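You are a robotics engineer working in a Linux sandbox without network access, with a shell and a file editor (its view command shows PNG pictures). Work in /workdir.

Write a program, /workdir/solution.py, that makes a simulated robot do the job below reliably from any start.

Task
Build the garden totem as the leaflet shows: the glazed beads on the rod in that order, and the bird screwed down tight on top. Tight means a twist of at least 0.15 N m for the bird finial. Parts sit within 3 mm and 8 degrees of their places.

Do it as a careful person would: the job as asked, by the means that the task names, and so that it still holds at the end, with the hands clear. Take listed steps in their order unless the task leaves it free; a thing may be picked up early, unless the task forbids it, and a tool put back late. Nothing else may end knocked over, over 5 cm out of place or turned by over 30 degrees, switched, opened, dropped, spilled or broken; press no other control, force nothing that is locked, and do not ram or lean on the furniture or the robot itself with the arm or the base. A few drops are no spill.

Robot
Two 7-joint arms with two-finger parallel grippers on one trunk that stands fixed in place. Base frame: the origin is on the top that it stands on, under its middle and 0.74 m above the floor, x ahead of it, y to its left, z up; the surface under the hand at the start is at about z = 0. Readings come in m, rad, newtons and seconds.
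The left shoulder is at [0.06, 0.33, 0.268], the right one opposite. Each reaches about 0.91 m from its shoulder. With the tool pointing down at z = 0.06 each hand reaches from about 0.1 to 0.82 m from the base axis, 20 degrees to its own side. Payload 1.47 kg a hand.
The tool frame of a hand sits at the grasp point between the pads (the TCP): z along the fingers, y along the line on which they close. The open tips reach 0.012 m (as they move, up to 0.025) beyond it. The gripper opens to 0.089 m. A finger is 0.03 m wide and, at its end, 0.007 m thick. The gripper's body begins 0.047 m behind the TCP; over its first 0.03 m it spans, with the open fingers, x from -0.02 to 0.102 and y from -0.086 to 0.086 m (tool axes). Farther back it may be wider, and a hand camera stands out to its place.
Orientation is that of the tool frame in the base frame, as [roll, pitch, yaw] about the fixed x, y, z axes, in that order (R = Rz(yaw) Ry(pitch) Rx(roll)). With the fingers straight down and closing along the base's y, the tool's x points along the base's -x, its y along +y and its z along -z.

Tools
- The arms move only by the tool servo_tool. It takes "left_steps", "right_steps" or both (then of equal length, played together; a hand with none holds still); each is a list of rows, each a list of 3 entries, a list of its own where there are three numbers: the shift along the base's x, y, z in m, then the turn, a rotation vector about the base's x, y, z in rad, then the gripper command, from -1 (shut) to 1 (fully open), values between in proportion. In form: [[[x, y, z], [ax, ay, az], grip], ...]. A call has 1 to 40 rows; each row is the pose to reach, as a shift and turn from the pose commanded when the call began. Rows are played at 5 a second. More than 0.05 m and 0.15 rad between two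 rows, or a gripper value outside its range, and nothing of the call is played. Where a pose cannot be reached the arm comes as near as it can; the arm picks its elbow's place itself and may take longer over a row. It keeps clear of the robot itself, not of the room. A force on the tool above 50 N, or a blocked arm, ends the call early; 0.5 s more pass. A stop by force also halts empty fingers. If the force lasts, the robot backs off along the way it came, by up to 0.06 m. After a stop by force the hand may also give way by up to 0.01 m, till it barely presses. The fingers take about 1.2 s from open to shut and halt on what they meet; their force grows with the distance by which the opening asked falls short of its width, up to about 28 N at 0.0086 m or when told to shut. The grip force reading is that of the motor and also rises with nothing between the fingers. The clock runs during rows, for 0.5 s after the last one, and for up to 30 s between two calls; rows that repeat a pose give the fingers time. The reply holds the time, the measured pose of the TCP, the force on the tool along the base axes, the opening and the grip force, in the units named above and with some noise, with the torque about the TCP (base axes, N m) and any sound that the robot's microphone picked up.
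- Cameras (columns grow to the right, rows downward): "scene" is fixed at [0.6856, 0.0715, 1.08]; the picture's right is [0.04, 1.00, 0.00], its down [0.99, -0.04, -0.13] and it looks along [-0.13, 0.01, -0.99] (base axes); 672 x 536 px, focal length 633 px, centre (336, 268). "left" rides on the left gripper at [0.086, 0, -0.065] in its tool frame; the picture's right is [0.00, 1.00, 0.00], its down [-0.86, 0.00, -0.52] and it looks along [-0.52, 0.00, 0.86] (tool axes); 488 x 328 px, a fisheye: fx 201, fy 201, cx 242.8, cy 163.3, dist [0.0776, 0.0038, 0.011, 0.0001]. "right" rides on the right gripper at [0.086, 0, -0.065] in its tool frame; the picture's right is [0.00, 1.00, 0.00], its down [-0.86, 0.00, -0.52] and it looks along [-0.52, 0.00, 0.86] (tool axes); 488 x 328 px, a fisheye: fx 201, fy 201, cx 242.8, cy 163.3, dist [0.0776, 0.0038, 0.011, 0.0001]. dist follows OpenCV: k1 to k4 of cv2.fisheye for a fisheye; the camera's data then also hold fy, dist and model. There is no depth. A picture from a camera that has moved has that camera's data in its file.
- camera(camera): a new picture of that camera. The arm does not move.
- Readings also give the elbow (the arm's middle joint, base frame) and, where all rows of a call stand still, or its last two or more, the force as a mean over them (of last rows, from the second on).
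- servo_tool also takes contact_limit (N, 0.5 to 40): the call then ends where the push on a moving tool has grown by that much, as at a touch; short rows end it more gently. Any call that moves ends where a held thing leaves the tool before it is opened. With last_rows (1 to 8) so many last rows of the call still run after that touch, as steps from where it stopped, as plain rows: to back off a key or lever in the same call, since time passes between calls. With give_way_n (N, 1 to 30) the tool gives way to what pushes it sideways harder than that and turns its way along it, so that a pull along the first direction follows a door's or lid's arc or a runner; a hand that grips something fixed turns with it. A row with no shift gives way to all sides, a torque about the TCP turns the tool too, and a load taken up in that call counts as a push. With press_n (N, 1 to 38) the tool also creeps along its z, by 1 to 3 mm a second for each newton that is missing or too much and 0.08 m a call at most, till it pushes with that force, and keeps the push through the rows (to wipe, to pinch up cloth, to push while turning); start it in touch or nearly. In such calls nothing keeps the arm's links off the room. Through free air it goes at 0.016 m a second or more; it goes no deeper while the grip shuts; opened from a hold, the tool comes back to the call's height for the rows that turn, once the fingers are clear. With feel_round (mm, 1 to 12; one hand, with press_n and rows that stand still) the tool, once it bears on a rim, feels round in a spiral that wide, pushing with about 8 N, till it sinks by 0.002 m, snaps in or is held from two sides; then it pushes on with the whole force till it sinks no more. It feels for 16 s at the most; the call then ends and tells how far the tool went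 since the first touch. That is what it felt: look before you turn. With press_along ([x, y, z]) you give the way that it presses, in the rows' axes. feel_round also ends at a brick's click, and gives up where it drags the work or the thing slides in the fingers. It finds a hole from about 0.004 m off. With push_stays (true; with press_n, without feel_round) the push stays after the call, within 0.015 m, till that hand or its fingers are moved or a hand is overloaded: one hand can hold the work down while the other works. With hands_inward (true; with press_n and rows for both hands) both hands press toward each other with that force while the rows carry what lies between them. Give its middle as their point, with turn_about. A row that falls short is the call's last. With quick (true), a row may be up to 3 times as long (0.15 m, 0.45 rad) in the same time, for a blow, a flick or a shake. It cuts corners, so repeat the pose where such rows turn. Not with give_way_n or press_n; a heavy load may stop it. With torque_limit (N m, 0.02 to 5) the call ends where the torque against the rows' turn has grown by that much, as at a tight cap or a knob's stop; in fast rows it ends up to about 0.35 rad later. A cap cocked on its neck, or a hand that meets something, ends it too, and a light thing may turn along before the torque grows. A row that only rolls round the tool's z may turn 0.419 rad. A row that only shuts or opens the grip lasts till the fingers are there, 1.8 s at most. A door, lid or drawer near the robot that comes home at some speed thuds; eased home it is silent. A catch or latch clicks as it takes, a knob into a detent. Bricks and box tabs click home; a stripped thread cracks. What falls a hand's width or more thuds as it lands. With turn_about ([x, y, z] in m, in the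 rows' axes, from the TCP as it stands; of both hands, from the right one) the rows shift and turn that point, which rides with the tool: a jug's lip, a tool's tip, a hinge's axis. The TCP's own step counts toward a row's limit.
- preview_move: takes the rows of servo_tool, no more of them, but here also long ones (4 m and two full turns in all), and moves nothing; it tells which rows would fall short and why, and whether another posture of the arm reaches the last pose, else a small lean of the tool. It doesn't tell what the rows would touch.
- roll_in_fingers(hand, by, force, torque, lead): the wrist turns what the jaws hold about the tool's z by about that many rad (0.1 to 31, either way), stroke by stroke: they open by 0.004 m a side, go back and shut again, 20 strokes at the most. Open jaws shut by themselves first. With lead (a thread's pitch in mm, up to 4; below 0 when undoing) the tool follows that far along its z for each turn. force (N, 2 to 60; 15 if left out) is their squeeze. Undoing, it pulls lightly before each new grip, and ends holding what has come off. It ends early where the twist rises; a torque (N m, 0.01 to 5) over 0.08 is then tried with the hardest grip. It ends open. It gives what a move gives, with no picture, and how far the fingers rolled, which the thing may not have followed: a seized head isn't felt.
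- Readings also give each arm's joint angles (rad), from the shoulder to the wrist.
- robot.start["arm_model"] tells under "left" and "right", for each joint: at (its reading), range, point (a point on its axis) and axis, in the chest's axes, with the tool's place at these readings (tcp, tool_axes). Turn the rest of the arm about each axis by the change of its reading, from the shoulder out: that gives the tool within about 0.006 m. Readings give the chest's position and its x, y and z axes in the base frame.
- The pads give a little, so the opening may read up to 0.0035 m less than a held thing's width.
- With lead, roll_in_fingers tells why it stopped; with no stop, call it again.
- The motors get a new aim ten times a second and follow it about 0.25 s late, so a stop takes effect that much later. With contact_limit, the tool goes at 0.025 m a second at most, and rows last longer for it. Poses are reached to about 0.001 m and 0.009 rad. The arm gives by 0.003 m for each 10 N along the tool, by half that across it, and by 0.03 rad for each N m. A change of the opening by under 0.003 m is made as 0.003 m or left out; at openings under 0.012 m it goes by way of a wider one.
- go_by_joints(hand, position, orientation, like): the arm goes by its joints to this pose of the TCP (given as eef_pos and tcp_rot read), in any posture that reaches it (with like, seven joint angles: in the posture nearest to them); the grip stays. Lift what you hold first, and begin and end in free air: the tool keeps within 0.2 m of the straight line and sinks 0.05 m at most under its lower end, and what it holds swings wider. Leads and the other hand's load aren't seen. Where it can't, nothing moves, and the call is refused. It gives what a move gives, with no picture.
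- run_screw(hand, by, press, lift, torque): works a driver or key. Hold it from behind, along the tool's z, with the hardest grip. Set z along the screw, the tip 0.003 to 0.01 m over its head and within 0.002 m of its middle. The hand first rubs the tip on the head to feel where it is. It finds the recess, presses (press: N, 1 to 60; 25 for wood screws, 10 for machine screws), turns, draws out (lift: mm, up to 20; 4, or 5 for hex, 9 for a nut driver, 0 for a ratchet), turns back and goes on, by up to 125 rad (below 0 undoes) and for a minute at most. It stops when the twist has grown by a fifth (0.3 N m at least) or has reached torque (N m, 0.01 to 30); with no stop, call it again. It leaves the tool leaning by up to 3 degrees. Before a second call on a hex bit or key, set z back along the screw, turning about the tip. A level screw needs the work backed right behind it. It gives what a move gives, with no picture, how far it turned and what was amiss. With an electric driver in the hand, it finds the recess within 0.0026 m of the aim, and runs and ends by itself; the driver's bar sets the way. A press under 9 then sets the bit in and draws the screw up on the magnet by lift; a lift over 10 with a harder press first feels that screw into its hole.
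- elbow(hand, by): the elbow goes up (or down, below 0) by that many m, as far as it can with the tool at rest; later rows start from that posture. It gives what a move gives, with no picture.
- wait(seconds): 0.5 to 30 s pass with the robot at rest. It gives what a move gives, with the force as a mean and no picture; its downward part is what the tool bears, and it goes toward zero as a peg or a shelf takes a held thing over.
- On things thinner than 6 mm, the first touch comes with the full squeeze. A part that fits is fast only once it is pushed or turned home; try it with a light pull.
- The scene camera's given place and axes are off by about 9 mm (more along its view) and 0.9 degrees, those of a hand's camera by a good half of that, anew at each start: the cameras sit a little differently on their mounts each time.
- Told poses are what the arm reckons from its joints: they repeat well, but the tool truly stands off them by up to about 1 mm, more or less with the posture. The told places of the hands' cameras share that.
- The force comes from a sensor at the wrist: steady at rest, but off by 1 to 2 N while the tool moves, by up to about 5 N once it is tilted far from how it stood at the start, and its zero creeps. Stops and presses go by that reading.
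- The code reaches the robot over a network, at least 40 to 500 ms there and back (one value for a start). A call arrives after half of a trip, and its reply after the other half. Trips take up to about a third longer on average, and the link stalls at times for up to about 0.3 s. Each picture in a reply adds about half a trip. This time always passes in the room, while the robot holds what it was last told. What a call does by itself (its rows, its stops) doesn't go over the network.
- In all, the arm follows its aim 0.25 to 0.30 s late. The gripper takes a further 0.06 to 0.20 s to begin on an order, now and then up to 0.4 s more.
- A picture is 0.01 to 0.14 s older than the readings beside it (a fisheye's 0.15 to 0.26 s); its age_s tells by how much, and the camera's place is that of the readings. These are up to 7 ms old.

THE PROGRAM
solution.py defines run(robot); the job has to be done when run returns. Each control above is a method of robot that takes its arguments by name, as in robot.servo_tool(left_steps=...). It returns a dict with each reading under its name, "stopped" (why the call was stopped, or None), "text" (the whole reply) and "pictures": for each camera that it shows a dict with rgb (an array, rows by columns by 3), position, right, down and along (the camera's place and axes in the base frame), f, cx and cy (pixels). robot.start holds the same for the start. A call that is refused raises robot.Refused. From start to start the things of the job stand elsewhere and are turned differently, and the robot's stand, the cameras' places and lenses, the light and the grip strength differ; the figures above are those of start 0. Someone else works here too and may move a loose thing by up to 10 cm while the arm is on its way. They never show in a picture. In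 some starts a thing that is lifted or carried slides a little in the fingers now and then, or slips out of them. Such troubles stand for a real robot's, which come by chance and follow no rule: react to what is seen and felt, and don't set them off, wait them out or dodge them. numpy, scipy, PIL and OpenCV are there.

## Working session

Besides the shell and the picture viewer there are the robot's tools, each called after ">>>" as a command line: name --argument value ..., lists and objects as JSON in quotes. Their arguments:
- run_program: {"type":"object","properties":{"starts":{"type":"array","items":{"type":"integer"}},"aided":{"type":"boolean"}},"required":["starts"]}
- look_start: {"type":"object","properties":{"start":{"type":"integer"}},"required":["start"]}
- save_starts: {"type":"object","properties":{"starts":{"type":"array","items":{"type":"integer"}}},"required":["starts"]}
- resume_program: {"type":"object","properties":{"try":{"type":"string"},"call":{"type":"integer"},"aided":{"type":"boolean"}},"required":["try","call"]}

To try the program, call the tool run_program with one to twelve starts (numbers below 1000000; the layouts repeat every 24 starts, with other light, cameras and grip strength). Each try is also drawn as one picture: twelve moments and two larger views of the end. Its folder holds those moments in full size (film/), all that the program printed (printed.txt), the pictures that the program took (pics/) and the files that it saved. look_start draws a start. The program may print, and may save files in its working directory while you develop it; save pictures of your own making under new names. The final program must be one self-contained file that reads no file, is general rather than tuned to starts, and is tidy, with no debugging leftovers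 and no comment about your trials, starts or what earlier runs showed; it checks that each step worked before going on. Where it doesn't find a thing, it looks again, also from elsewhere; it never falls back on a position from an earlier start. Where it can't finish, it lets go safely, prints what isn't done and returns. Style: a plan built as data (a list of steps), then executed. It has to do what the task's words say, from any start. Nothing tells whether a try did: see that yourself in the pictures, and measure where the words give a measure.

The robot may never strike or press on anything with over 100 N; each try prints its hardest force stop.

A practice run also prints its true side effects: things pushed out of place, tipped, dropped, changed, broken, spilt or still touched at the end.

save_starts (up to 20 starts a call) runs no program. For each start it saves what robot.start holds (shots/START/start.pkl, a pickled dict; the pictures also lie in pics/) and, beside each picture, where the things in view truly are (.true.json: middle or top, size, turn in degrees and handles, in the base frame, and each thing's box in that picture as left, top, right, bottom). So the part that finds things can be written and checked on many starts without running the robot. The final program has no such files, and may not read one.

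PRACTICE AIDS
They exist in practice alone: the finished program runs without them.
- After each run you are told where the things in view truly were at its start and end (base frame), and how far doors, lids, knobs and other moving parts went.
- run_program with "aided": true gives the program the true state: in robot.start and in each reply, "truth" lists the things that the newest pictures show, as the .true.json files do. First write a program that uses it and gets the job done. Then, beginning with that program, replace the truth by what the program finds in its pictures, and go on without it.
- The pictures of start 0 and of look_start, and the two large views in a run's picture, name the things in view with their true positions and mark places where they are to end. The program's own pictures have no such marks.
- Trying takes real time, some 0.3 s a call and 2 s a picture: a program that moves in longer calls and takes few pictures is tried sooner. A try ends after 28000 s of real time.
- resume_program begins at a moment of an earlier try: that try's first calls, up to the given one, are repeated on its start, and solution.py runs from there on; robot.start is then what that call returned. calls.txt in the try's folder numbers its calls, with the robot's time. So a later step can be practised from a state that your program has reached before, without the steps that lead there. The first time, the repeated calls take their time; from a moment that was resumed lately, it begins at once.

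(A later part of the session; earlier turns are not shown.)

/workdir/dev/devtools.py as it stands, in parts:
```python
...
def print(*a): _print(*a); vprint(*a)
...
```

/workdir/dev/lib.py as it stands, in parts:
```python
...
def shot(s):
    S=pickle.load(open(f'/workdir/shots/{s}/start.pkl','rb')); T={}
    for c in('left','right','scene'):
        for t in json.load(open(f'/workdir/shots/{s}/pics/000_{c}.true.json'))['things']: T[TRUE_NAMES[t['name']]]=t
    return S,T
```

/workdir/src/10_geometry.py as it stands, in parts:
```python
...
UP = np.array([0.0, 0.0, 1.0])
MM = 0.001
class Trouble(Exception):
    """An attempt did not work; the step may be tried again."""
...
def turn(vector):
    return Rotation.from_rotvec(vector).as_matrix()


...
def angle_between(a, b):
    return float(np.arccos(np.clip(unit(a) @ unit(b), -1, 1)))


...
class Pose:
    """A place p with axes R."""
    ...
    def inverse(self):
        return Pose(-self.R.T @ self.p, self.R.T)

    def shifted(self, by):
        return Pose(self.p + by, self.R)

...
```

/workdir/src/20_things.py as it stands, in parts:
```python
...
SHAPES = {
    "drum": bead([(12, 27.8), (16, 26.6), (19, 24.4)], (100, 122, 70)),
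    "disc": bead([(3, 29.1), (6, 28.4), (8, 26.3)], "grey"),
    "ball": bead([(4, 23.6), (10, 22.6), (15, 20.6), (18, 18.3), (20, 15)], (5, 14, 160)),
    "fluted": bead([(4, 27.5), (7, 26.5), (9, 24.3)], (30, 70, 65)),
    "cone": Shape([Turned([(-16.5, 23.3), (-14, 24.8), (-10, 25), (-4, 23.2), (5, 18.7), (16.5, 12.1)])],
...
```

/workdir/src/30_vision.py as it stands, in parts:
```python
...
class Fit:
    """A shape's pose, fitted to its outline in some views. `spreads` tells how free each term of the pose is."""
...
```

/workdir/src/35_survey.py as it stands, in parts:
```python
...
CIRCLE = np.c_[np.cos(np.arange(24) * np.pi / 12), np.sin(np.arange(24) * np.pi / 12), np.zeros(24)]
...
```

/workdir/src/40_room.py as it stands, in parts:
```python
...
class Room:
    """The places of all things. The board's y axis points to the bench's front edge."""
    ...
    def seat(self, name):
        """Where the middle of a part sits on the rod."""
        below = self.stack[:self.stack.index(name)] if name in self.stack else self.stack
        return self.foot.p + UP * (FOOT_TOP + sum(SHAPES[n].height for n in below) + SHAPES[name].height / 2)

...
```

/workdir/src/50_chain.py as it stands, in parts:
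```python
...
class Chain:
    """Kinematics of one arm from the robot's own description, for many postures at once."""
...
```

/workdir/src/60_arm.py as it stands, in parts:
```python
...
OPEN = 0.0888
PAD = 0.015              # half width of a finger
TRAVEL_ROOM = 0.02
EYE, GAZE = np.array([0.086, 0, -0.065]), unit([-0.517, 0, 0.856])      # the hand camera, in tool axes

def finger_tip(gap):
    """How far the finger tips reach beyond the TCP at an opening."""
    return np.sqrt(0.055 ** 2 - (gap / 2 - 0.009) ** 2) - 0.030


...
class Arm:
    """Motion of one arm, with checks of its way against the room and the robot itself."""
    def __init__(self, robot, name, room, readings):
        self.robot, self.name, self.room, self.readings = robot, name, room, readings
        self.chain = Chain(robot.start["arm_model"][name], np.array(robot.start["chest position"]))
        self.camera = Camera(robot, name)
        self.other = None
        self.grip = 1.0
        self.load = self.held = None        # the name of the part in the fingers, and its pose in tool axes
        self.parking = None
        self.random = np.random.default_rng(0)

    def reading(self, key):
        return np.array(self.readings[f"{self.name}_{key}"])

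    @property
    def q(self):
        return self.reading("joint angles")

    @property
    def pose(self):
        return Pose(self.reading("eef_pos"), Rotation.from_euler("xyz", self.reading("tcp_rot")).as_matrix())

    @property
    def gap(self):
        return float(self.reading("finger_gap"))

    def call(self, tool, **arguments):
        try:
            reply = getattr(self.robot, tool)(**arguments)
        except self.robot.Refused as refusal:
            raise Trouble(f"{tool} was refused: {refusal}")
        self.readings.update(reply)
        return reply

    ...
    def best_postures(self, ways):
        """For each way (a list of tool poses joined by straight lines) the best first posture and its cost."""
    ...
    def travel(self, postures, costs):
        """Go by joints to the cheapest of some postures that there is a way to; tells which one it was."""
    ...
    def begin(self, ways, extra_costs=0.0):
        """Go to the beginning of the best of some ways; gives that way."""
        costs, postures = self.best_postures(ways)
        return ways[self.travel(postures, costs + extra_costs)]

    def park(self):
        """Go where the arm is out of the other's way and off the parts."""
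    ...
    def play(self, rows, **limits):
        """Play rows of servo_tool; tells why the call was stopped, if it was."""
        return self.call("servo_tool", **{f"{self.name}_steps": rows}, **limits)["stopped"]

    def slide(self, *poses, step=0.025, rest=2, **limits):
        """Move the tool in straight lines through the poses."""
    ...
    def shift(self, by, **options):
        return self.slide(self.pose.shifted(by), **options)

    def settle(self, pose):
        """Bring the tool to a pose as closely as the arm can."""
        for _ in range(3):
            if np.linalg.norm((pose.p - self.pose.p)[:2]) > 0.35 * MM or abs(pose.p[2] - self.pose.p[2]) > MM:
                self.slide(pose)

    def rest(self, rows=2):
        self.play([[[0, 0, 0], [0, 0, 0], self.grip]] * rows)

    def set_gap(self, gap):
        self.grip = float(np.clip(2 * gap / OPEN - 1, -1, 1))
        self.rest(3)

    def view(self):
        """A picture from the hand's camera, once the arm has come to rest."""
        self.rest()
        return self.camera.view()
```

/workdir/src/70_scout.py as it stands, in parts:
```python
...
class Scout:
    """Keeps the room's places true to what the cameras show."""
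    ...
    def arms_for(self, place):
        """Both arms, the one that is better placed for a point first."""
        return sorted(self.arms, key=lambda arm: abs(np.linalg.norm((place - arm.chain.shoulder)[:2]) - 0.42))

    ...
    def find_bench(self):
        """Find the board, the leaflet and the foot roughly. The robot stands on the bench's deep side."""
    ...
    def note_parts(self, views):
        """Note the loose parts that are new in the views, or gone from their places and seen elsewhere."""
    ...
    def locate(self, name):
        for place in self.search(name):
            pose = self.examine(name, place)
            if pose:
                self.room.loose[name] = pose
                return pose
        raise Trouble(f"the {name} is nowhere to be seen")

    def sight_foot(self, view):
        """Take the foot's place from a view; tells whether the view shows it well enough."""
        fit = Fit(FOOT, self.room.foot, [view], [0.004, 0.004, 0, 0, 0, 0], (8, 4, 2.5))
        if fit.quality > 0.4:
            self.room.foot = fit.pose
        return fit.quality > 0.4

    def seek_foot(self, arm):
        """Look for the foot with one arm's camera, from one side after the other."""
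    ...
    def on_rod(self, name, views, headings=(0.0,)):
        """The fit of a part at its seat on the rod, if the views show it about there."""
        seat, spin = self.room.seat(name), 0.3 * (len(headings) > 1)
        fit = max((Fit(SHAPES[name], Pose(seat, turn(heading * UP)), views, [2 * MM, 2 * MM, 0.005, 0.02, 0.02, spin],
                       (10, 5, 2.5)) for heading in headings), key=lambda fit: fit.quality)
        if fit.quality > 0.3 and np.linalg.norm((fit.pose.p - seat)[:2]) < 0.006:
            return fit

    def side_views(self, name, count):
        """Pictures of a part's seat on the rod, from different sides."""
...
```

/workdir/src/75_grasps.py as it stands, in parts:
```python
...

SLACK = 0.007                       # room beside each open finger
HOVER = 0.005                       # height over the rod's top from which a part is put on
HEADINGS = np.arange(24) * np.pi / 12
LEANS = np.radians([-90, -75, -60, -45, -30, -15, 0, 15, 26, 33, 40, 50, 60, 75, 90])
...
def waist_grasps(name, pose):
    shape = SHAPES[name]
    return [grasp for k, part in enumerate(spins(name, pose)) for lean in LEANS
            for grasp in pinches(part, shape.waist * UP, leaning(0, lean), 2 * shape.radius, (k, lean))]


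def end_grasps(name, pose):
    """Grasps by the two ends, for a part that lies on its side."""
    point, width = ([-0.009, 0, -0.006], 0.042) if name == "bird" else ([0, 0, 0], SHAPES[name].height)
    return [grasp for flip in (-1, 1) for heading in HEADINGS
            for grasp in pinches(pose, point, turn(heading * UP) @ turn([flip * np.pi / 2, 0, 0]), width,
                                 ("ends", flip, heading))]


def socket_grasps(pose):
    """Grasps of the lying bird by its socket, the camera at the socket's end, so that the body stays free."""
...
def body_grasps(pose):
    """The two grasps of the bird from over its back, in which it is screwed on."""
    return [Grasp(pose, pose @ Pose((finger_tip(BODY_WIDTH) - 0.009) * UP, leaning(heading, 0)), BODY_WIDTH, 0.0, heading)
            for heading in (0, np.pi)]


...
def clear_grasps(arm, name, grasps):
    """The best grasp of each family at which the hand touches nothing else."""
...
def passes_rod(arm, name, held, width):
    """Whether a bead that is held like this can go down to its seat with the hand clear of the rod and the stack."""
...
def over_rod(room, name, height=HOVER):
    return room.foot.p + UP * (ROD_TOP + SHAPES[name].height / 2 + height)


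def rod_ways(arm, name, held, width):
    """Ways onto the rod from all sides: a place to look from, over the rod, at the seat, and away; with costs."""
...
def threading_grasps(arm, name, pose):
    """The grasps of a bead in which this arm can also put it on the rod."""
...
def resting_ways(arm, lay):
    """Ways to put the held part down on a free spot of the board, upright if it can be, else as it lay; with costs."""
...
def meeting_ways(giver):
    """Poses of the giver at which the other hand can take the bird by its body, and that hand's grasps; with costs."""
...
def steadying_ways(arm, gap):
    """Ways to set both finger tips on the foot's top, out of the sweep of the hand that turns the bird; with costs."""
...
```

```bash
cd /workdir && cat dev/exp_common.py dev/exp_thread.py dev/exp_bird.py dev/exp_screw.py dev/exp_screw2.py dev/logsheet.py dev/replay.py dev/t_parts.py
```

```text
CAM=np.array([0.086,0,-0.065]); ALONG=np.array([-0.517,0,0.856])
def look(A,target,heading,lean,dist):
    R=leaning(heading,lean); pose=Pose(np.array(target)-R@(CAM+ALONG*dist),R)
    c,q=A.best_postures([[pose]])
    if not np.isfinite(c[0]) or A.free_room(q)[0]<0.015: return None
    try: A.travel(q[0])
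    except Trouble as e: print('trouble',e); return None
    A.rest(3); return snap(A)
def snap(A,tag=None):
    if tag: A.robot.tag=tag
    return View(A.robot.camera(camera=A.name)["pictures"][A.name],getattr(A,"mount",[Pose([0,0,0])]))
def setup(robot,key='005_start1'):
    spy=Spy(robot); T=spy.truth; room=true_room(T); arms=dev_arms(spy,room)
    M=pickle.load(open('/workdir/dev/mounts.pkl','rb'))
    for h in arms: arms[h].mount=[Pose(*M[(key,h)])]
    return spy,T,room,arms
def park(A):
    s=1 if A.name=='left' else -1
    c,q=A.best_postures([[Pose([0.33,s*0.5,0.33],leaning(s*1.0,0))]]); A.travel(q[0])
def best(A,ways,extra=0):
    c,q=A.best_postures(ways); c=c+extra; k=int(np.argmin(c)); assert np.isfinite(c[k]),'no posture'
    return k,q[k]
def force(A): return A.reading('contact_force')
def run(robot):
    spy,T,room,arms=setup(robot)
    try:
        for A in arms.values(): park(A)
        for name,h,margin in(('drum','left',.012),('disc','right',.0047)):
            A=arms[h]; sh=SHAPES[name]; P=room.loose[name]; lam=np.radians(33); w=2*sh.radius
            ways=[];ex=[];heads=np.arange(24)*np.pi/12
            contact=np.array([.015-margin,0,finger_tip(w)-margin])
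            for hd in heads:
                R=leaning(hd,lam); g=Pose(P.p-R@contact,R); ways.append([g.shifted(-0.04*R[:,2]+0.03*UP),g.shifted(-0.015*R[:,2]+0.015*UP),g])
                a,b=A.hand_room(g.p[None],R[None],[w,w+.02],name); ex.append(0 if a[0]>.001 and b[0]>.003 else np.inf)
            k,q=best(A,ways,np.array(ex)); A.set_gap(w+.02); A.travel(q); A.rest(); v=snap(A,name+' pre')
            print(A.slide(*ways[k][1:],step=.015)); snap(A,name+' at')
            A.grip=-1; A.rest(4); snap(A,name+' shut'); print('gap',A.gap)
            held=A.pose.inverse()@P
            A.slide(A.pose.shifted(0.06*UP),step=.02); A.load=name; v=snap(A,name+' up')
            f=Fit(sh,A.pose@held,[v],[.004,.004,.004,.1,.1,0],held=True); h2=A.pose.inverse()@f.pose
            print('in hand',held.p*1e3,h2.p*1e3,np.degrees(angle_between(held.axis,h2.axis)),f.quality)
            del room.loose[name]
            top=room.foot.p+UP*(ROD_TOP+sh.height/2); seat=room.foot.p+UP*(room.stack_top()+sh.height/2); ways=[];ex=[]
            for hd in heads:
                Z=turn([0,0,hd]); ways.append([Pose(top+.04*UP,Z)@held.inverse(),Pose(top,Z)@held.inverse(),Pose(seat,Z)@held.inverse()])
                g=ways[-1][-1]; a,b=A.hand_room(g.p[None],g.R[None],[w,w+.02],name); ex.append(0 if b[0]>.003 else np.inf)
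            k,q=best(A,ways,np.array(ex)); A.travel(q); W=ways[k]
            A.slide(W[1].shifted(.006*UP),rest=3); snap(A,name+' over'); A.rest(3); print('F0',force(A))
            print(A.slide(W[1].shifted(-.015*UP),step=.002,contact_limit=4)); A.rest(3); print('F1',force(A),A.pose.p-W[1].p); snap(A,name+' in')
            for sharee in(.33,.66,1.03):
                print(A.slide(W[1].toward(W[2],sharee),step=.01,contact_limit=5)); A.rest(3); print('F2',force(A),A.pose.p-W[2].p); snap(A,name+' down')
            A.set_gap(w+.016); A.load=None; room.stack.append(name)
            A.slide(A.pose.shifted(-.08*A.pose.axis),step=.02); snap(A,name+' left'); print(T[name]['centre'],T['foot']['centre'],T[name]['tilt'])
            park(A)
    finally: spy.save()
def bird_views(A,P):
    vs=[]
    for k in range(10):
        v=look(A,P,k*1.3,-0.4,0.15)
        if v: vs.append(v)
        if len(vs)==3: break
    return vs
def run(robot):
    spy,T,room,arms=setup(robot); sh=SHAPES['bird']
    try:
        for A in arms.values(): park(A)
        A,B=arms['left'],arms['right']; spy.tag='bird'
        P=np.array(T['bird']['centre']); vs=bird_views(A,P)
        hyp=[Pose(P,turn([0,0,np.radians(T['bird']['yaw'])])@turn([s*np.pi/2,0,0])) for s in(1,-1)]
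        f=max((Fit(sh,h,vs,[.01,.01,.01,.2,.2,.2],(10,6,4,2.5)) for h in hyp),key=lambda f:f.quality); P=f.pose
        print('bird',P.p,np.degrees(P.tilt),f.quality)
        s=np.sign(P.R[2,1]); z=np.array([0,-s,0]); x=np.array([0,0,-1.]); R1=np.c_[x,np.cross(z,x),z]
        G1=Pose(np.array([0,0,-.0285])-z*(finger_tip(.029)-.009),R1)
        g=P@G1; print('room',A.hand_room(g.p[None],g.R[None],[.029,.05],'bird'))
        k,q=best(A,[[g.shifted(-.06*g.axis),g]]); A.set_gap(.05); A.travel(q); A.rest(); snap(A,'pre')
        print(A.slide(g,step=.015)); snap(A,'at'); A.grip=-1; A.rest(4); print('gap',A.gap); snap(A,'shut')
        A.slide(A.pose.shifted(.07*UP),step=.02); A.load='bird'; del room.loose['bird']; v=snap(A,'up')
        f=Fit(sh,A.pose@G1.inverse(),[v],[.003]*3+[.1]*3,held=True); d=G1@A.pose.inverse()@f.pose; print('inhand',d.p*1e3,np.degrees(turn_vector(d.R)),f.quality)
        rng=np.random.default_rng(0); cands=[]
        G2=[Pose([0,0,-.009+finger_tip(.026)],turn([0,0,a])@np.diag([-1.,1,-1])) for a in(0,np.pi)]
        for i in range(300):
            hand=Pose([rng.uniform(.35,.6),rng.uniform(-.25,.25),rng.uniform(.16,.3)],leaning(rng.uniform(-2.6,-.5),rng.uniform(.6,1.5)))
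            if room.totem_gap(hand.p)>.1: cands.append(hand)
        c1,q1=A.best_postures([[h,h.shifted(-.06*h.axis)] for h in cands]); c1[A.free_room(q1)<.03]=np.inf
        W=[[(h@G1.inverse()@G2[i%2]) for _ in(0,1)] for i,h in enumerate(cands)]; W=[[w[0].shifted(-.08*w[0].axis),w[1]] for w in W]
        c2,q2=B.best_postures(W); c2[B.free_room(q2)<.03]=np.inf
        k=int(np.argmin(c1+c2)); print(cands[k].p,c1[k],c2[k])
        A.travel(q1[k]); A.rest()
        far=W[k][1].shifted(-.17*W[k][1].axis); _,q=best(B,[[far,W[k][1]]]); B.set_gap(.05); B.travel(q)
        B.slide(W[k][0],rest=3); vb=snap(B,'ho pre'); va=snap(A,'ho pre')
        f=Fit(sh,A.pose@G1.inverse(),[va,vb],[.003]*3+[.1]*3,held=True); d=G1@A.pose.inverse()@f.pose; print('inhand2',d.p*1e3,np.degrees(turn_vector(d.R)),f.quality)
        g=f.pose@G2[k%2]; print(B.slide(g,step=.015,rest=3),(B.pose.p-g.p)*1e3); snap(B,'ho at'); snap(A,'ho at')
        B.grip=-1; B.rest(4); print('gap',B.gap,force(A),force(B))
        A.set_gap(.05); A.load=None; B.load='bird'; A.slide(A.pose.shifted(-.06*A.pose.axis),step=.02); vb=snap(B,'ho done'); va=snap(A,'ho done')
        f=Fit(sh,B.pose@G2[k%2].inverse(),[va,vb],[.003]*3+[.1]*3,held=True); d=G2[k%2]@B.pose.inverse()@f.pose; print('inhand3',d.p*1e3,np.degrees(turn_vector(d.R)),f.quality)
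        held=B.pose.inverse()@f.pose; pickle.dump((held.p,held.R),open('/tmp/held.pkl','wb')); pickle.dump((held.p,held.R),open('held.pkl','wb'))
        A.slide(A.pose.shifted(-.08*A.pose.axis),step=.03); park(A)
        top=room.foot.p+UP*(ROD_TOP+.027)
        ways=[[Pose(top+.04*UP,turn([0,0,a]))@held.inverse(),Pose(top,turn([0,0,a]))@held.inverse()] for a in np.arange(24)*np.pi/12]
        c,q=B.best_postures(ways); k=int(np.argmin(c+2*np.abs(q[:,6]+1.6))); B.travel(q[k]); W=ways[k]
        B.slide(W[1].shifted(.005*UP),rest=3); snap(B,'over'); print('calls',spy.n)
        print(B.slide(W[1].shifted(-.02*UP),step=.002,contact_limit=4)); B.rest(); print('sunk',(B.pose.p-W[1].p)*1e3,force(B)); snap(B,'on')
        for i in range(4):
            rows=[[[0,0,0],[0,0,-.1*j],-1] for j in range(1,9)]
            print(B.play(rows,press_n=4,torque_limit=.2)); B.rest(); print('sunk',(B.pose.p-W[1].p)*1e3,force(B),B.reading('ft_torque'),B.q[6],B.gap)
        snap(B,'turned'); B.set_gap(.088); B.rest(); snap(B,'open'); print(T['bird'])
    finally: spy.save()
def run(robot):
    spy=Spy(robot); T={TRUE_NAMES[t['name']]:t for t in json.load(open('/workdir/shots/1/pics/000_scene.true.json'))['things']}
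    room=true_room(T); del room.loose['bird']
    S=pickle.load(open('/workdir/shots/1/start.pkl','rb')); spy.start=dict(spy.start,arm_model=S['arm_model']); spy.start['chest position']=S['chest position']
    arms=dev_arms(spy,room); A,B=arms['left'],arms['right']; B.grip=-1
    try:
        def turnrows(a,g,dz=0,n=None):
            n=n or int(np.ceil(abs(a)/.4)); return [[[0,0,dz*j/n],[0,0,-a*j/n],g] for j in range(1,n+1)]
        B.play(turnrows(-2.2,-1)); B.rest(); z0=B.pose.p[2]-.005
        ways=[]
        for hd in np.arange(24)*np.pi/12:
            for ln in(-.7,-.9):
                R=leaning(hd,ln); tip=room.foot.p+UP*.043+R[:,2]*[1,1,0]/abs(np.sin(ln))*-.042
                g=Pose(tip-R@[-.015,0,finger_tip(.07)],R); r=A.hand_room(g.p[None]+[0,0,.01],R[None],[.07]); 
                if r[0][0]>.004 and r[1][0]>.02: ways.append([g.shifted(.05*UP-.06*g.axis),g.shifted(.012*UP)])
        k,q=best(A,ways); A.set_gap(.07); A.travel(q); A.slide(ways[k][1]); print(A.slide(A.pose.shifted(-.025*UP),step=.002,contact_limit=4),A.pose.p-ways[k][1].p)
        print(A.play([[[0,0,0],[0,0,0],A.grip]]*8,press_n=15,press_along=[0,0,-1],push_stays=True),force(A),A.pose.p-ways[k][1].p); snap(A,'hold')
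        print(B.slide(B.pose.shifted(-.025*UP),step=.002,contact_limit=4)); B.rest(); print('sunk',(B.pose.p[2]-z0)*1e3,force(B)); snap(B,'on'); print(spy.truth['bird'])
        a=np.pi; tot=0
        for i in range(12):
            q0=B.q[6]; B.grip=-1
            if i==11: break
            st=B.play([[[0,0,0],[0,0,0],-1]]+turnrows(a,-1,-.000625),torque_limit=.25,**(dict(press_n=3) if i==0 else {})); B.rest(); tot+=B.q[6]-q0
            print(i,round(tot/6.283,2),'z',round((B.pose.p[2]-z0)*1e3,2),B.pose.p[:2],force(B),B.reading('ft_torque'),B.gap,st)
            if st: break
            B.play([[[0,0,0],[0,0,0],1]]+turnrows(-np.pi,1)+[[[0,0,0],[0,0,np.pi],1]])
        snap(B,'x'); print(spy.truth['bird'],force(A),spy.n)
        B.rest(4); q0=B.q[6]; B.play(turnrows(2.5,-1,-.0005),torque_limit=.15)
        for j in range(24):
            B.play(turnrows(.07,-1,n=1)*4); r=[l for l in B.readings['text'].split('\n') if not l.startswith(('t:','left_','right_','chest'))]
            print(round((tot+B.q[6]-q0)/6.283,3),B.reading('ft_torque')[2],B.gap,r)
            if abs(B.reading('ft_torque')[2])>1.2 or B.q[6]>2.9: break
        B.set_gap(.088); snap(B,'end'); print(spy.truth['bird'],spy.truth['foot'])
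    finally: spy.save()
import json
def run(robot):
    spy=Spy(robot); B=Arm.__new__(Arm); B.robot=spy; B.name='right'; B.readings=dict(spy.start); B.grip=1
    try:
        def turnrows(a,g,dz=0,n=None):
            n=n or int(np.ceil(abs(a)/.4)); return [[[0,0,dz*j/n],[0,0,-a*j/n],g] for j in range(1,n+1)]
        B.play(turnrows(-np.pi,1)+[[[0,0,0],[0,0,np.pi],1]]); B.grip=-1; B.rest(3); q0=B.q[6]
        B.play(turnrows(.7,-1),torque_limit=.15)
        for j in range(36):
            B.play(turnrows(.05,-1,n=1)*4); r=[l for l in B.readings['text'].split('\n') if not l.startswith(('t:','left_','right_','chest','right joints'))]
            print(round(B.q[6]-q0,2),B.reading('ft_torque')[2],B.gap,B.readings['left_contact_force'],r)
            if abs(B.reading('ft_torque')[2])>1.2 or B.q[6]>2.9 or r: break
        B.set_gap(.088); snap(B,'end'); print(spy.truth['bird']['yaw'],spy.truth['foot']['yaw'])
    finally: spy.save()
import pickle,sys,cv2,numpy as np
def sheet(ims,cols,out):
    h=max(i.shape[0] for i in ims); w=max(i.shape[1] for i in ims)
    ims=[cv2.copyMakeBorder(i,0,h-i.shape[0],0,w-i.shape[1],cv2.BORDER_CONSTANT) for i in ims]
    while len(ims)%cols: ims.append(np.zeros_like(ims[0]))
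    cv2.imwrite(out,np.vstack([np.hstack(ims[i:i+cols]) for i in range(0,len(ims),cols)]))
if __name__=='__main__':
    log=pickle.load(open(sys.argv[1]+'/log.pkl','rb'))[0]
    idx=eval(sys.argv[2]); k=float(sys.argv[3]); cols=int(sys.argv[4])
    ims=[]
    for i in idx:
        im=cv2.resize(log[i][2]['rgb'][:,:,::-1],None,fx=k,fy=k,interpolation=cv2.INTER_CUBIC)
        cv2.putText(im,f'{i} {log[i][0]}',(5,20),0,0.6,(0,255,255),2); ims.append(im)
    sheet(ims,cols,'view/log.png')
def replay(run):
    "room and calibrated cameras from a run's logged pictures"
    log,T,calls,S=pickle.load(open(f'/workdir/runs/{run}/log.pkl','rb'))
    S=dict(S,pictures={e[1]:e[2] for e in log[:3]}); room=Room(); r,A=fake_arms(S,room); sc=Scout(r,room,A); sc.find_bench()
    cams={a.name:a.camera for a in A}; cams['scene']=sc.scene; cal=[]
    for a in A:
        vs=[View(e[2],a.camera) for e in log if e[0]=='cal' and e[1]==a.name]; it=iter(vs); sc.look=lambda *k:next(it); sc.calibrate(a); cal+=vs
    del sc.look
    return log,room,cams,cal,sc
for f in('lib','fake','replay'): exec(open(f'/workdir/dev/{f}.py').read())
def err(P,t,off=0,mod=360): return np.r_[(P.p[:2]-t['centre'][:2])*1e3,(np.degrees(np.arctan2(P.R[1,0],P.R[0,0]))-t['yaw']-off+mod/2)%mod-mod/2].round(1)
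ims=[]
for run in sys.argv[1:]:
    log,room,cams,cal,sc=replay(run); T=log[-1][4]
    room.board,sb=find_rim('board',cal,room.board,(.04,.02,.04),.01,.004)
    room.leaflet,sl=find_rim('leaflet',cal,room.leaflet,(.04,.03,.06),.012,.005)
    print(run,'board',err(room.board,T['board'],0,180),round(sb,1),'leaflet',err(room.leaflet,T['leaflet'],180) if 'leaflet' in T else '',round(sl,1))
    for n in SHAPES:
        E=[e for e in log if e[0]==n]
        if not E: continue
        vs=[View(e[2],cams[e[1]]) for e in E]; t=E[-1][4][n]; t0=time.time()
        f=resting_fit(n,vs,room.loose[n].p,room)
        print('   %-7s'%n,((f.pose.p-t['centre'])*1e3).round(1),'tilt',t['tilt'],round(np.degrees(f.pose.tilt),1),'q %.2f'%f.quality,[len(sightings(v,n,room)) for v in vs],'%.1fs'%(time.time()-t0))
        ims+=[draw(v,f.shape,f.pose,size=130) for v in vs]
sheet(ims,14,'view/log.png')
```

```bash
cd /workdir && python3 - <<'E'
import json
d=json.load(open('shots/0/pics/000_scene.true.json'))
for t in d['things']: print(t)
E
python3 - <<'E'
exec(open('/workdir/dev/lib.py').read())
for s in list(range(2))+[26]+list(range(3,24)):
    S,T=shot(s)
    print(s,' '.join('%s(%.2f,%.2f,%d,t%d)'%(n[:4],*T[n]['centre'][:2],T[n]['centre'][2]*1e3,T[n].get('tilt',0)) for n in SHAPES if n in T and (T[n].get('tilt',0)>3)), 'missing',[n for n in SHAPES if n not in T])
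E
```

```text
{'name': 'ribbed drum bead', 'centre': [0.613, 0.242, 0.026], 'size': [0.056, 0.054, 0.038], 'yaw': -73.0, 'tilt': 19, 'foot_top_z': [-0.003, 0.055], 'box': [428, 277, 464, 314]}
{'name': 'disc bead', 'centre': [0.532, -0.253, 0.02], 'size': [0.06, 0.057, 0.016], 'yaw': -142.0, 'tilt': 0, 'foot_top_z': [0.012, 0.028], 'box': [130, 239, 166, 274]}
{'name': 'ball bead', 'centre': [0.28, -0.08, 0.023], 'size': [0.049, 0.047, 0.04], 'yaw': -84.0, 'tilt': 97, 'foot_top_z': [-0.012, 0.059], 'box': [234, 93, 262, 123]}
{'name': 'fluted bead', 'centre': [0.492, 0.288, 0.021], 'size': [0.055, 0.053, 0.018], 'yaw': 75.0, 'tilt': 0, 'foot_top_z': [0.012, 0.03], 'box': [451, 205, 486, 239]}
{'name': 'cone bead', 'centre': [0.61, 0.093, 0.024], 'size': [0.051, 0.049, 0.033], 'yaw': -113.0, 'tilt': 21, 'foot_top_z': [-0.003, 0.051], 'box': [340, 280, 370, 310]}
{'name': 'barrel bead', 'centre': [0.404, -0.075, 0.025], 'size': [0.037, 0.035, 0.026], 'yaw': 92.0, 'tilt': 0, 'foot_top_z': [0.012, 0.038], 'box': [241, 167, 263, 189]}
{'name': 'bird finial', 'centre': [0.391, 0.366, 0.015], 'size': [0.067, 0.029, 0.054], 'yaw': 44.0, 'tilt': 91, 'foot_top_z': [-0.01, 0.04], 'box': [493, 147, 527, 185]}
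{'name': 'lozenge bead', 'centre': [0.385, -0.205, 0.029], 'size': [0.051, 0.049, 0.034], 'yaw': 90.0, 'tilt': 0, 'foot_top_z': [0.012, 0.046], 'box': [160, 154, 190, 184]}
{'name': 'totem foot', 'centre': [0.435, 0.04, 0.12], 'size': [0.15, 0.15, 0.216], 'yaw': 90.0, 'tilt': 0, 'foot_top_z': [0.012, 0.228], 'box': [275, 149, 365, 239]}
{'name': 'totem ware board', 'centre': [0.455, 0.04, 0.006], 'size': [0.62, 0.28, 0.012], 'yaw': 90.0, 'tilt': 0, 'foot_top_z': [0.0, 0.012], 'box': [140, 123, 508, 295]}
0 drum(0.61,0.24,26,t19) ball(0.28,-0.08,23,t97) cone(0.61,0.09,24,t21) bird(0.39,0.37,15,t91) missing []
1 flut(0.52,0.31,17,t23) bird(0.41,0.25,26,t96) missing []
26 disc(0.67,0.36,16,t18) bird(0.21,0.17,14,t94) missing ['lozenge']
3 drum(0.43,0.36,26,t19) flut(0.57,0.35,19,t29) bird(0.32,0.20,26,t96) missing ['lozenge']
4 disc(0.54,-0.33,18,t22) bird(0.33,0.28,26,t93) missing []
5 bird(0.35,0.07,26,t96) missing []
6 barr(0.56,-0.38,13,t180) bird(0.28,0.26,14,t94) missing []
7 drum(0.61,0.27,26,t20) barr(0.52,-0.25,17,t97) bird(0.39,0.38,26,t94) missing []
8 drum(0.77,-0.22,25,t16) bird(0.76,-0.14,20,t78) missing []
9 disc(0.69,0.36,16,t18) bird(0.40,0.17,26,t94) missing ['lozenge']
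10 ball(0.62,-0.03,22,t10) bird(0.30,0.31,16,t89) missing []
11 drum(0.61,0.37,26,t18) cone(0.61,0.18,24,t20) bird(0.58,0.07,26,t93) missing []
12 bird(0.22,0.17,14,t109) missing ['lozenge']
13 disc(0.78,0.33,17,t21) barr(0.50,0.04,17,t97) bird(0.40,0.36,21,t75) missing []
14 flut(0.70,-0.35,17,t23) cone(0.54,-0.36,23,t19) bird(0.77,-0.12,17,t83) missing []
15 cone(0.53,0.37,23,t17) bird(0.30,0.18,26,t96) missing []
16 cone(0.62,-0.08,22,t17) barr(0.58,-0.38,13,t180) bird(0.46,0.16,26,t96) missing []
17 flut(0.61,-0.02,16,t18) bird(0.46,0.28,26,t96) missing []
18 bird(0.29,0.38,15,t93) missing []
19 drum(0.44,0.36,26,t18) disc(0.83,0.35,19,t26) bird(0.32,0.31,26,t96) missing ['lozenge']
20 disc(0.83,0.29,16,t19) cone(0.46,0.42,22,t16) bird(0.18,0.13,15,t91) missing []
21 bird(0.62,0.23,15,t93) missing []
22 bird(0.33,0.38,26,t96) missing []
23 disc(0.53,-0.34,15,t16) flut(0.30,0.25,16,t19) cone(0.61,-0.01,25,t25) barr(0.29,-0.05,17,t97) bird(0.62,0.22,14,t110) missing []
```

```bash
cd /workdir && python3 - <<'E'
import re
p='src/60_arm.py'; s=open(p).read()
s=s.replace('''TRAVEL_ROOM = 0.02
''','''SLACK = 0.007            # room beside each open finger
TRAVEL_ROOM = 0.02
''')
s=s.replace('''        self.load = self.held = None        # the name of the part in the fingers, and its pose in tool axes
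        self.parking = None
''','''        self.load = self.held = None        # the name of the part in the fingers, and its pose in tool axes
        self.width = OPEN                   # the width of that part between the fingers
        self.way_out = []                   # poses that lead from a tight place back into free air
        self.parking = None
''')
s=s.replace('''    def call(self, tool, **arguments):''','''    @property
    def holds(self):
        return self.load is not None and self.gap > 0.6 * self.width

    def call(self, tool, **arguments):''')
s=s.replace('''    def view(self):
        """A picture from the hand's camera''','''    def roll(self, angle, sink=0.0, **limits):
        """Turn the tool about its own z while it sinks."""
        axis = self.pose.axis
        shares = np.linspace(0, 1, int(np.ceil(abs(angle) / 0.4)) + 1)[1:]
        rows = [[(share * sink * axis).tolist(), (share * angle * axis).tolist(), self.grip] for share in shares]
        return self.play(rows + rows[-1:] * 2, **limits)

    def withdraw(self):
        """Leave a tight place by the way noted on going in. Fingers that carry nothing open first."""
        way, self.way_out = self.way_out, []
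        if way and not self.load:
            self.set_gap(self.width + 2 * SLACK)
        if way and self.slide(*way):
            raise Trouble(f"the {self.name} hand was stopped on its way out")

    def let_go(self, *way_out):
        self.load, self.way_out = None, list(way_out)
        self.withdraw()

    def view(self):
        """A picture from the hand's camera''')
open(p,'w').write(s)
p='src/75_grasps.py'; s=open(p).read()
s=s.replace('''SLACK = 0.007                       # room beside each open finger
''','')
open(p,'w').write(s)
E
python3 - <<'E'
exec(open('/workdir/dev/lib.py').read())
S,T=shot(0)
for h in('left','right'):
    c=Chain(S['arm_model'][h],np.array(S['chest position'])); print(h,c.axes[0],c.axes[6]@c.tool[:,2],c.low,c.high)
for s in [0,1,3,8,9,12,13,14,15,19,20,26]:
    S,T=shot(s); print(s,T['foot']['centre'],T['bird']['centre'],T['bird']['yaw'])
E
```

```text
left [ 0.  0. -1.] -0.9999999999999832 [-3.05 -2.02 -3.05 -0.05 -3.05 -1.66 -3.05] [3.05 2.06 3.05 3.16 3.05 3.11 3.05]
right [0. 0. 1.] 0.9999999999999991 [-3.05 -2.02 -3.05 -0.05 -3.05 -1.66 -3.05] [3.05 2.06 3.05 3.16 3.05 3.11 3.05]
0 [0.435, 0.04, 0.12] [0.391, 0.366, 0.015] 44.0
1 [0.435, -0.01, 0.12] [0.407, 0.252, 0.026] -137.0
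3 [0.56, 0.185, 0.12] [0.319, 0.201, 0.026] -130.0
8 [0.44, -0.185, 0.12] [0.761, -0.136, 0.02] -32.0
9 [0.56, 0.185, 0.12] [0.402, 0.167, 0.026] 35.0
12 [0.56, 0.185, 0.12] [0.22, 0.165, 0.014] -81.0
13 [0.46, 0.185, 0.12] [0.397, 0.356, 0.021] -40.0
14 [0.44, -0.185, 0.12] [0.767, -0.118, 0.017] -75.0
15 [0.56, 0.185, 0.12] [0.305, 0.184, 0.026] 91.0
19 [0.56, 0.185, 0.12] [0.322, 0.308, 0.026] -15.0
20 [0.51, 0.235, 0.12] [0.183, 0.13, 0.015] 147.0
26 [0.56, 0.185, 0.12] [0.212, 0.172, 0.014] 12.0
```

```bash
cd /workdir && cat > src/80_job.py <<'E'


# ---------------------------------------------------------------- the steps of the job

PITCH = 1.25 * MM                   # of the thread
TIGHT = 0.3                         # N m, twice what counts as tight
BIRD_HEADINGS = np.arange(8) * np.pi / 4


class Job:
    """The steps that the plan is made of. Each checks its result and raises Trouble if it has not worked."""

    def __init__(self, robot):
        self.room, readings = Room(), dict(robot.start)
        left, right = self.arms = [Arm(robot, name, self.room, readings) for name in ("left", "right")]
        left.other, right.other = right, left
        self.scout = Scout(robot, self.room, self.arms)

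    # ---- picking up and putting down

    def close_on(self, arm, name, grasp):
        """Slide the open fingers round a part and shut them."""
        arm.width, arm.way_out = grasp.width, [arm.pose]
        if arm.slide(grasp.tool, contact_limit=8):
            raise Trouble(f"the hand met something on its way to the {name}")
        arm.set_gap(0)
        if abs(arm.gap - grasp.width) > 0.005:
            raise Trouble(f"the fingers did not close on the {name} as expected")
        arm.load, arm.held = name, grasp.held

    def take(self, arm, name, grasps):
        """Pick a loose part up by the best of some grasps."""
        costs, postures = arm.best_postures([grasp.way() for grasp in grasps])
        grasp = grasps[arm.travel(postures, costs + [grasp.cost for grasp in grasps])]
        arm.set_gap(grasp.width + 2 * SLACK)
        view = arm.view()
        self.scout.note_parts([view])
        fit = Fit(SHAPES[name], grasp.part, [view], [MM, MM, MM, 0, 0, 0], (5, 2.5))
        if fit.quality < 0.25 or np.linalg.norm(fit.pose.p - grasp.part.p) > 0.008 or not clear_grasps(arm, name, [grasp]):
            raise Trouble(f"the {name} does not lie as it did")
        self.close_on(arm, name, grasp)
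        arm.withdraw()

    def take_by_any(self, name, grasps_for):
        """Pick a part up with whichever arm can; gives that arm, or None."""
        for arm in self.scout.arms_for(self.room.loose[name].p):
            try:
                arm.other.park()
                self.take(arm, name, clear_grasps(arm, name, grasps_for(arm)))
                return arm
            except OutOfReach:
                continue

    def sight_load(self, arm, views):
        """Measure how the part lies in the fingers."""
        if not arm.holds:
            raise Trouble(f"the {arm.load} has slipped out of the fingers")
        spreads = [0.004, 0.004, 0.004, 0.1, 0.1, 0.1 * (arm.load == "bird")]
        fit = max((Fit(SHAPES[arm.load], arm.pose @ arm.held, views, spreads, searches, held=True)
                   for searches in ((6, 4, 2.5), (24, 12, 6, 4, 2.5))), key=lambda fit: fit.quality)
        if fit.quality < 0.3:
            raise Trouble(f"the {arm.load} is not to be made out in the fingers")
        held = arm.pose.inverse() @ fit.pose
        if arm.load != "bird":
            held.p[1] = arm.held.p[1]
            held.R = held.R if angle_between(held.axis, arm.held.axis) > 0.07 else arm.held.R
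        arm.held = held

    def put_down(self, arm):
        """Stand the held part on a free spot of the board."""
        name = arm.load
        arm.other.park()
        above, down = arm.begin(*resting_ways(arm, self.room.loose[name]))
        arm.way_out = [above]
        arm.slide(down.shifted(0.012 * UP), contact_limit=8)
        arm.slide(down.shifted(-0.003 * UP), step=0.003, contact_limit=4)
        self.room.loose[name] = arm.pose @ arm.held
        arm.let_go(above)

    def move_aside(self, name):
        """Bring a part that lies awkwardly to a better place."""
        pose = self.room.loose[name]
        grasps = end_grasps(name, pose) + (socket_grasps(pose, (-1, 1)) if name == "bird" else waist_grasps(name, pose))
        arm = self.take_by_any(name, lambda arm: grasps)
        if arm is None:
            raise Trouble(f"neither hand can get at the {name}")
        self.sight_load(arm, [arm.view()])
        self.put_down(arm)

    def fetch_bead(self, name):
        """Get a bead into a hand so that it can go on the rod; gives the arm."""
        for _ in range(3):
            pose = self.scout.locate(name)
            arm = self.take_by_any(name, lambda arm: threading_grasps(arm, name, pose))
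            if arm:
                self.sight_load(arm, [arm.view()])
                return arm
            self.move_aside(name)
        raise Trouble(f"there is no grasp of the {name} that suits the rod")

    def hand_over(self, giver):
        """Pass the bird, held by its socket, to the other hand, which takes it by its body."""
        taker = giver.other
        self.sight_load(giver, [giver.view()])
        giver.travel(*meeting_ways(giver))
        grasps = body_grasps(giver.pose @ giver.held)
        costs, postures = taker.best_postures([grasp.way(0.11) for grasp in grasps])
        side = taker.travel(postures, costs)
        taker.set_gap(0.05)
        self.sight_load(giver, [taker.view(), giver.view()])
        self.close_on(taker, "bird", body_grasps(giver.pose @ giver.held)[side])
        giver.let_go(giver.pose.shifted(-0.06 * giver.pose.axis))
        giver.way_out, taker.way_out = [giver.pose.shifted(-0.06 * giver.pose.axis)], []
        self.sight_load(taker, [taker.view(), giver.view()])
        giver.withdraw()
        giver.park()

    def fetch_bird(self):
        """Get the bird by its body into a hand that can screw it on; gives the arm."""
        for _ in range(3):
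            pose = self.scout.locate("bird")
            if pose.tilt < 0.5:
                arm = self.take_by_any("bird", lambda arm: body_grasps(pose) if reaches_rod(arm) else [])
                if arm:
                    return arm
            giver = self.take_by_any("bird", lambda arm: socket_grasps(pose, (1,)))
            if giver is None:
                self.move_aside("bird")
                continue
            self.hand_over(giver)
            if reaches_rod(giver.other):
                return giver.other
            self.put_down(giver.other)
        raise Trouble("there is no grasp of the bird that suits the rod")

    # ---- at the rod

    def set_on_rod(self, arm, depth):
        """Bring the held part over the rod and lower it till the rod is at least `depth` deep in its hole."""
        room, name = self.room, arm.load
        for _ in range(3):
            before, way = room.foot.p, arm.begin(*rod_ways(arm, name, arm.held, arm.width))
            view = arm.view()
            if not self.scout.sight_foot(view):
                self.scout.seek_foot(arm)
            elif np.linalg.norm(room.foot.p - before) < 0.01:
                break
        else:
            raise Trouble("the foot does not stay where it was seen")
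        heading = way[1].R @ arm.held.R
        arm.way_out = [way[1].shifted(0.01 * UP), way[0]]
        for offset in np.vstack([np.zeros(3), 2.5 * MM * CIRCLE[::4]]):
            self.sight_load(arm, [view])
            if name != "bird" and not passes_rod(arm, name, arm.held, arm.width):
                raise Trouble(f"the {name} has turned too far in the fingers")
            hover = Pose(over_rod(room, name) + offset, heading) @ arm.held.inverse()
            arm.slide(hover.shifted(0.004 * UP), contact_limit=8)
            arm.settle(hover)
            arm.shift(-(HOVER + depth + 0.006) * UP, step=0.002, contact_limit=4)
            if arm.holds and hover.p[2] - arm.pose.p[2] > HOVER + depth:
                return
            arm.shift((hover.p[2] + 0.004 - arm.pose.p[2]) * UP)
            view = arm.view()
        raise Trouble(f"the {name} does not go onto the rod")

    def lower(self, arm):
        """Slide the held bead down the rod to its seat and let it go."""
        name = arm.load
        seated = self.room.seat(name)[2] - (arm.pose.R @ arm.held.p)[2]
        for _ in range(5):
            arm.shift((seated - 1.5 * MM - arm.pose.p[2]) * UP, step=0.01, contact_limit=10)
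            if not arm.holds or arm.pose.p[2] < seated + 0.003:
                break
            arm.rest(3)
            arm.shift(0.003 * UP + np.clip(arm.reading("contact_force") * 0.3 * MM, -2 * MM, 2 * MM) * [1, 1, 0])
        else:
            raise Trouble(f"the {name} sticks on the rod")
        self.room.stack.append(name)
        arm.let_go(arm.pose.shifted(-0.08 * arm.pose.axis))

    def confirm(self, name, views=(), headings=(0.0,)):
        """The pose of a part on the rod, from the views or else from new ones."""
        fit = (views and self.scout.on_rod(name, views, headings)
               or self.scout.on_rod(name, self.scout.side_views(name, 2), headings))
        if not fit:
            self.room.stack.remove(name)
            raise Trouble(f"the {name} is not on the rod")
        self.room.loose.pop(name, None)
        return fit.pose

    def strokes(self, arm, count):
        """Turn the gripped bird on by half turns; tells whether it has come to its seat."""
        start = arm.pose
        lowest = self.room.seat("bird")[2] + finger_tip(BODY_WIDTH) - 0.009
        for k in range(count):
            if k:
                arm.set_gap(OPEN)
                arm.roll(-np.pi)
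                arm.settle(Pose([*start.p[:2], max(start.p[2] - k * PITCH / 2, lowest)], start.R))
                arm.set_gap(0)
            if abs(arm.gap - BODY_WIDTH) > 0.006:
                raise Trouble("the fingers have lost the bird")
            if arm.roll(np.pi, PITCH / 2, torque_limit=0.1):
                return True
        return False

    def steady_foot(self, arm):
        """Press the foot down with two finger tips, so that it does not turn along."""
        gap = 0.07
        ways, postures, costs = steadying_ways(arm, gap)
        away, over = ways[arm.travel(postures, costs)]
        arm.set_gap(gap)
        arm.width, arm.way_out = gap - 2 * SLACK, [over, away]
        if arm.slide(over, contact_limit=8) or not arm.shift(-0.025 * UP, step=0.002, contact_limit=4):
            raise Trouble("the fingers did not come to rest on the foot")
        arm.play([[[0, 0, 0], [0, 0, 0], arm.grip]] * 8, press_n=15, press_along=[0, 0, -1], push_stays=True)

    # ---- the steps

    def survey(self):
        self.scout.find_bench()
        self.scout.survey()

    def thread(self, name):
        """Put a bead on the rod."""
        views = []
        if name not in self.room.stack:
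            arm = self.fetch_bead(name)
            self.set_on_rod(arm, 0.005)
            self.lower(arm)
            views = [arm.view()]
        self.confirm(name, views)

    def cap(self, name):
        """Set the bird on the rod and start its thread."""
        if name not in self.room.stack:
            arm = self.fetch_bird()
            self.set_on_rod(arm, 0.0025)
            bird = arm.pose @ arm.held
            arm.slide(*[Pose(bird.p, turn(-angle * UP) @ bird.R) @ arm.held.inverse()
                        for angle in np.linspace(0, np.pi, 24)[1:]], press_n=3, press_along=[0, 0, -1])
            self.room.stack.append(name)
            arm.let_go(arm.pose.shifted(0.07 * UP))
        self.confirm(name, headings=BIRD_HEADINGS)

    def screw_down(self, name):
        """Screw the bird down till the twist is well over what counts as tight."""
        self.cap(name)
        bird = self.scout.on_rod(name, self.scout.side_views(name, 2), BIRD_HEADINGS).pose
        arm = self.grip_on_rod(bird)
        arm.rest(4)
        if not self.strokes(arm, 20):
            raise Trouble("the bird turns without coming to a stop")
E
echo
```

```text
(no output)
```

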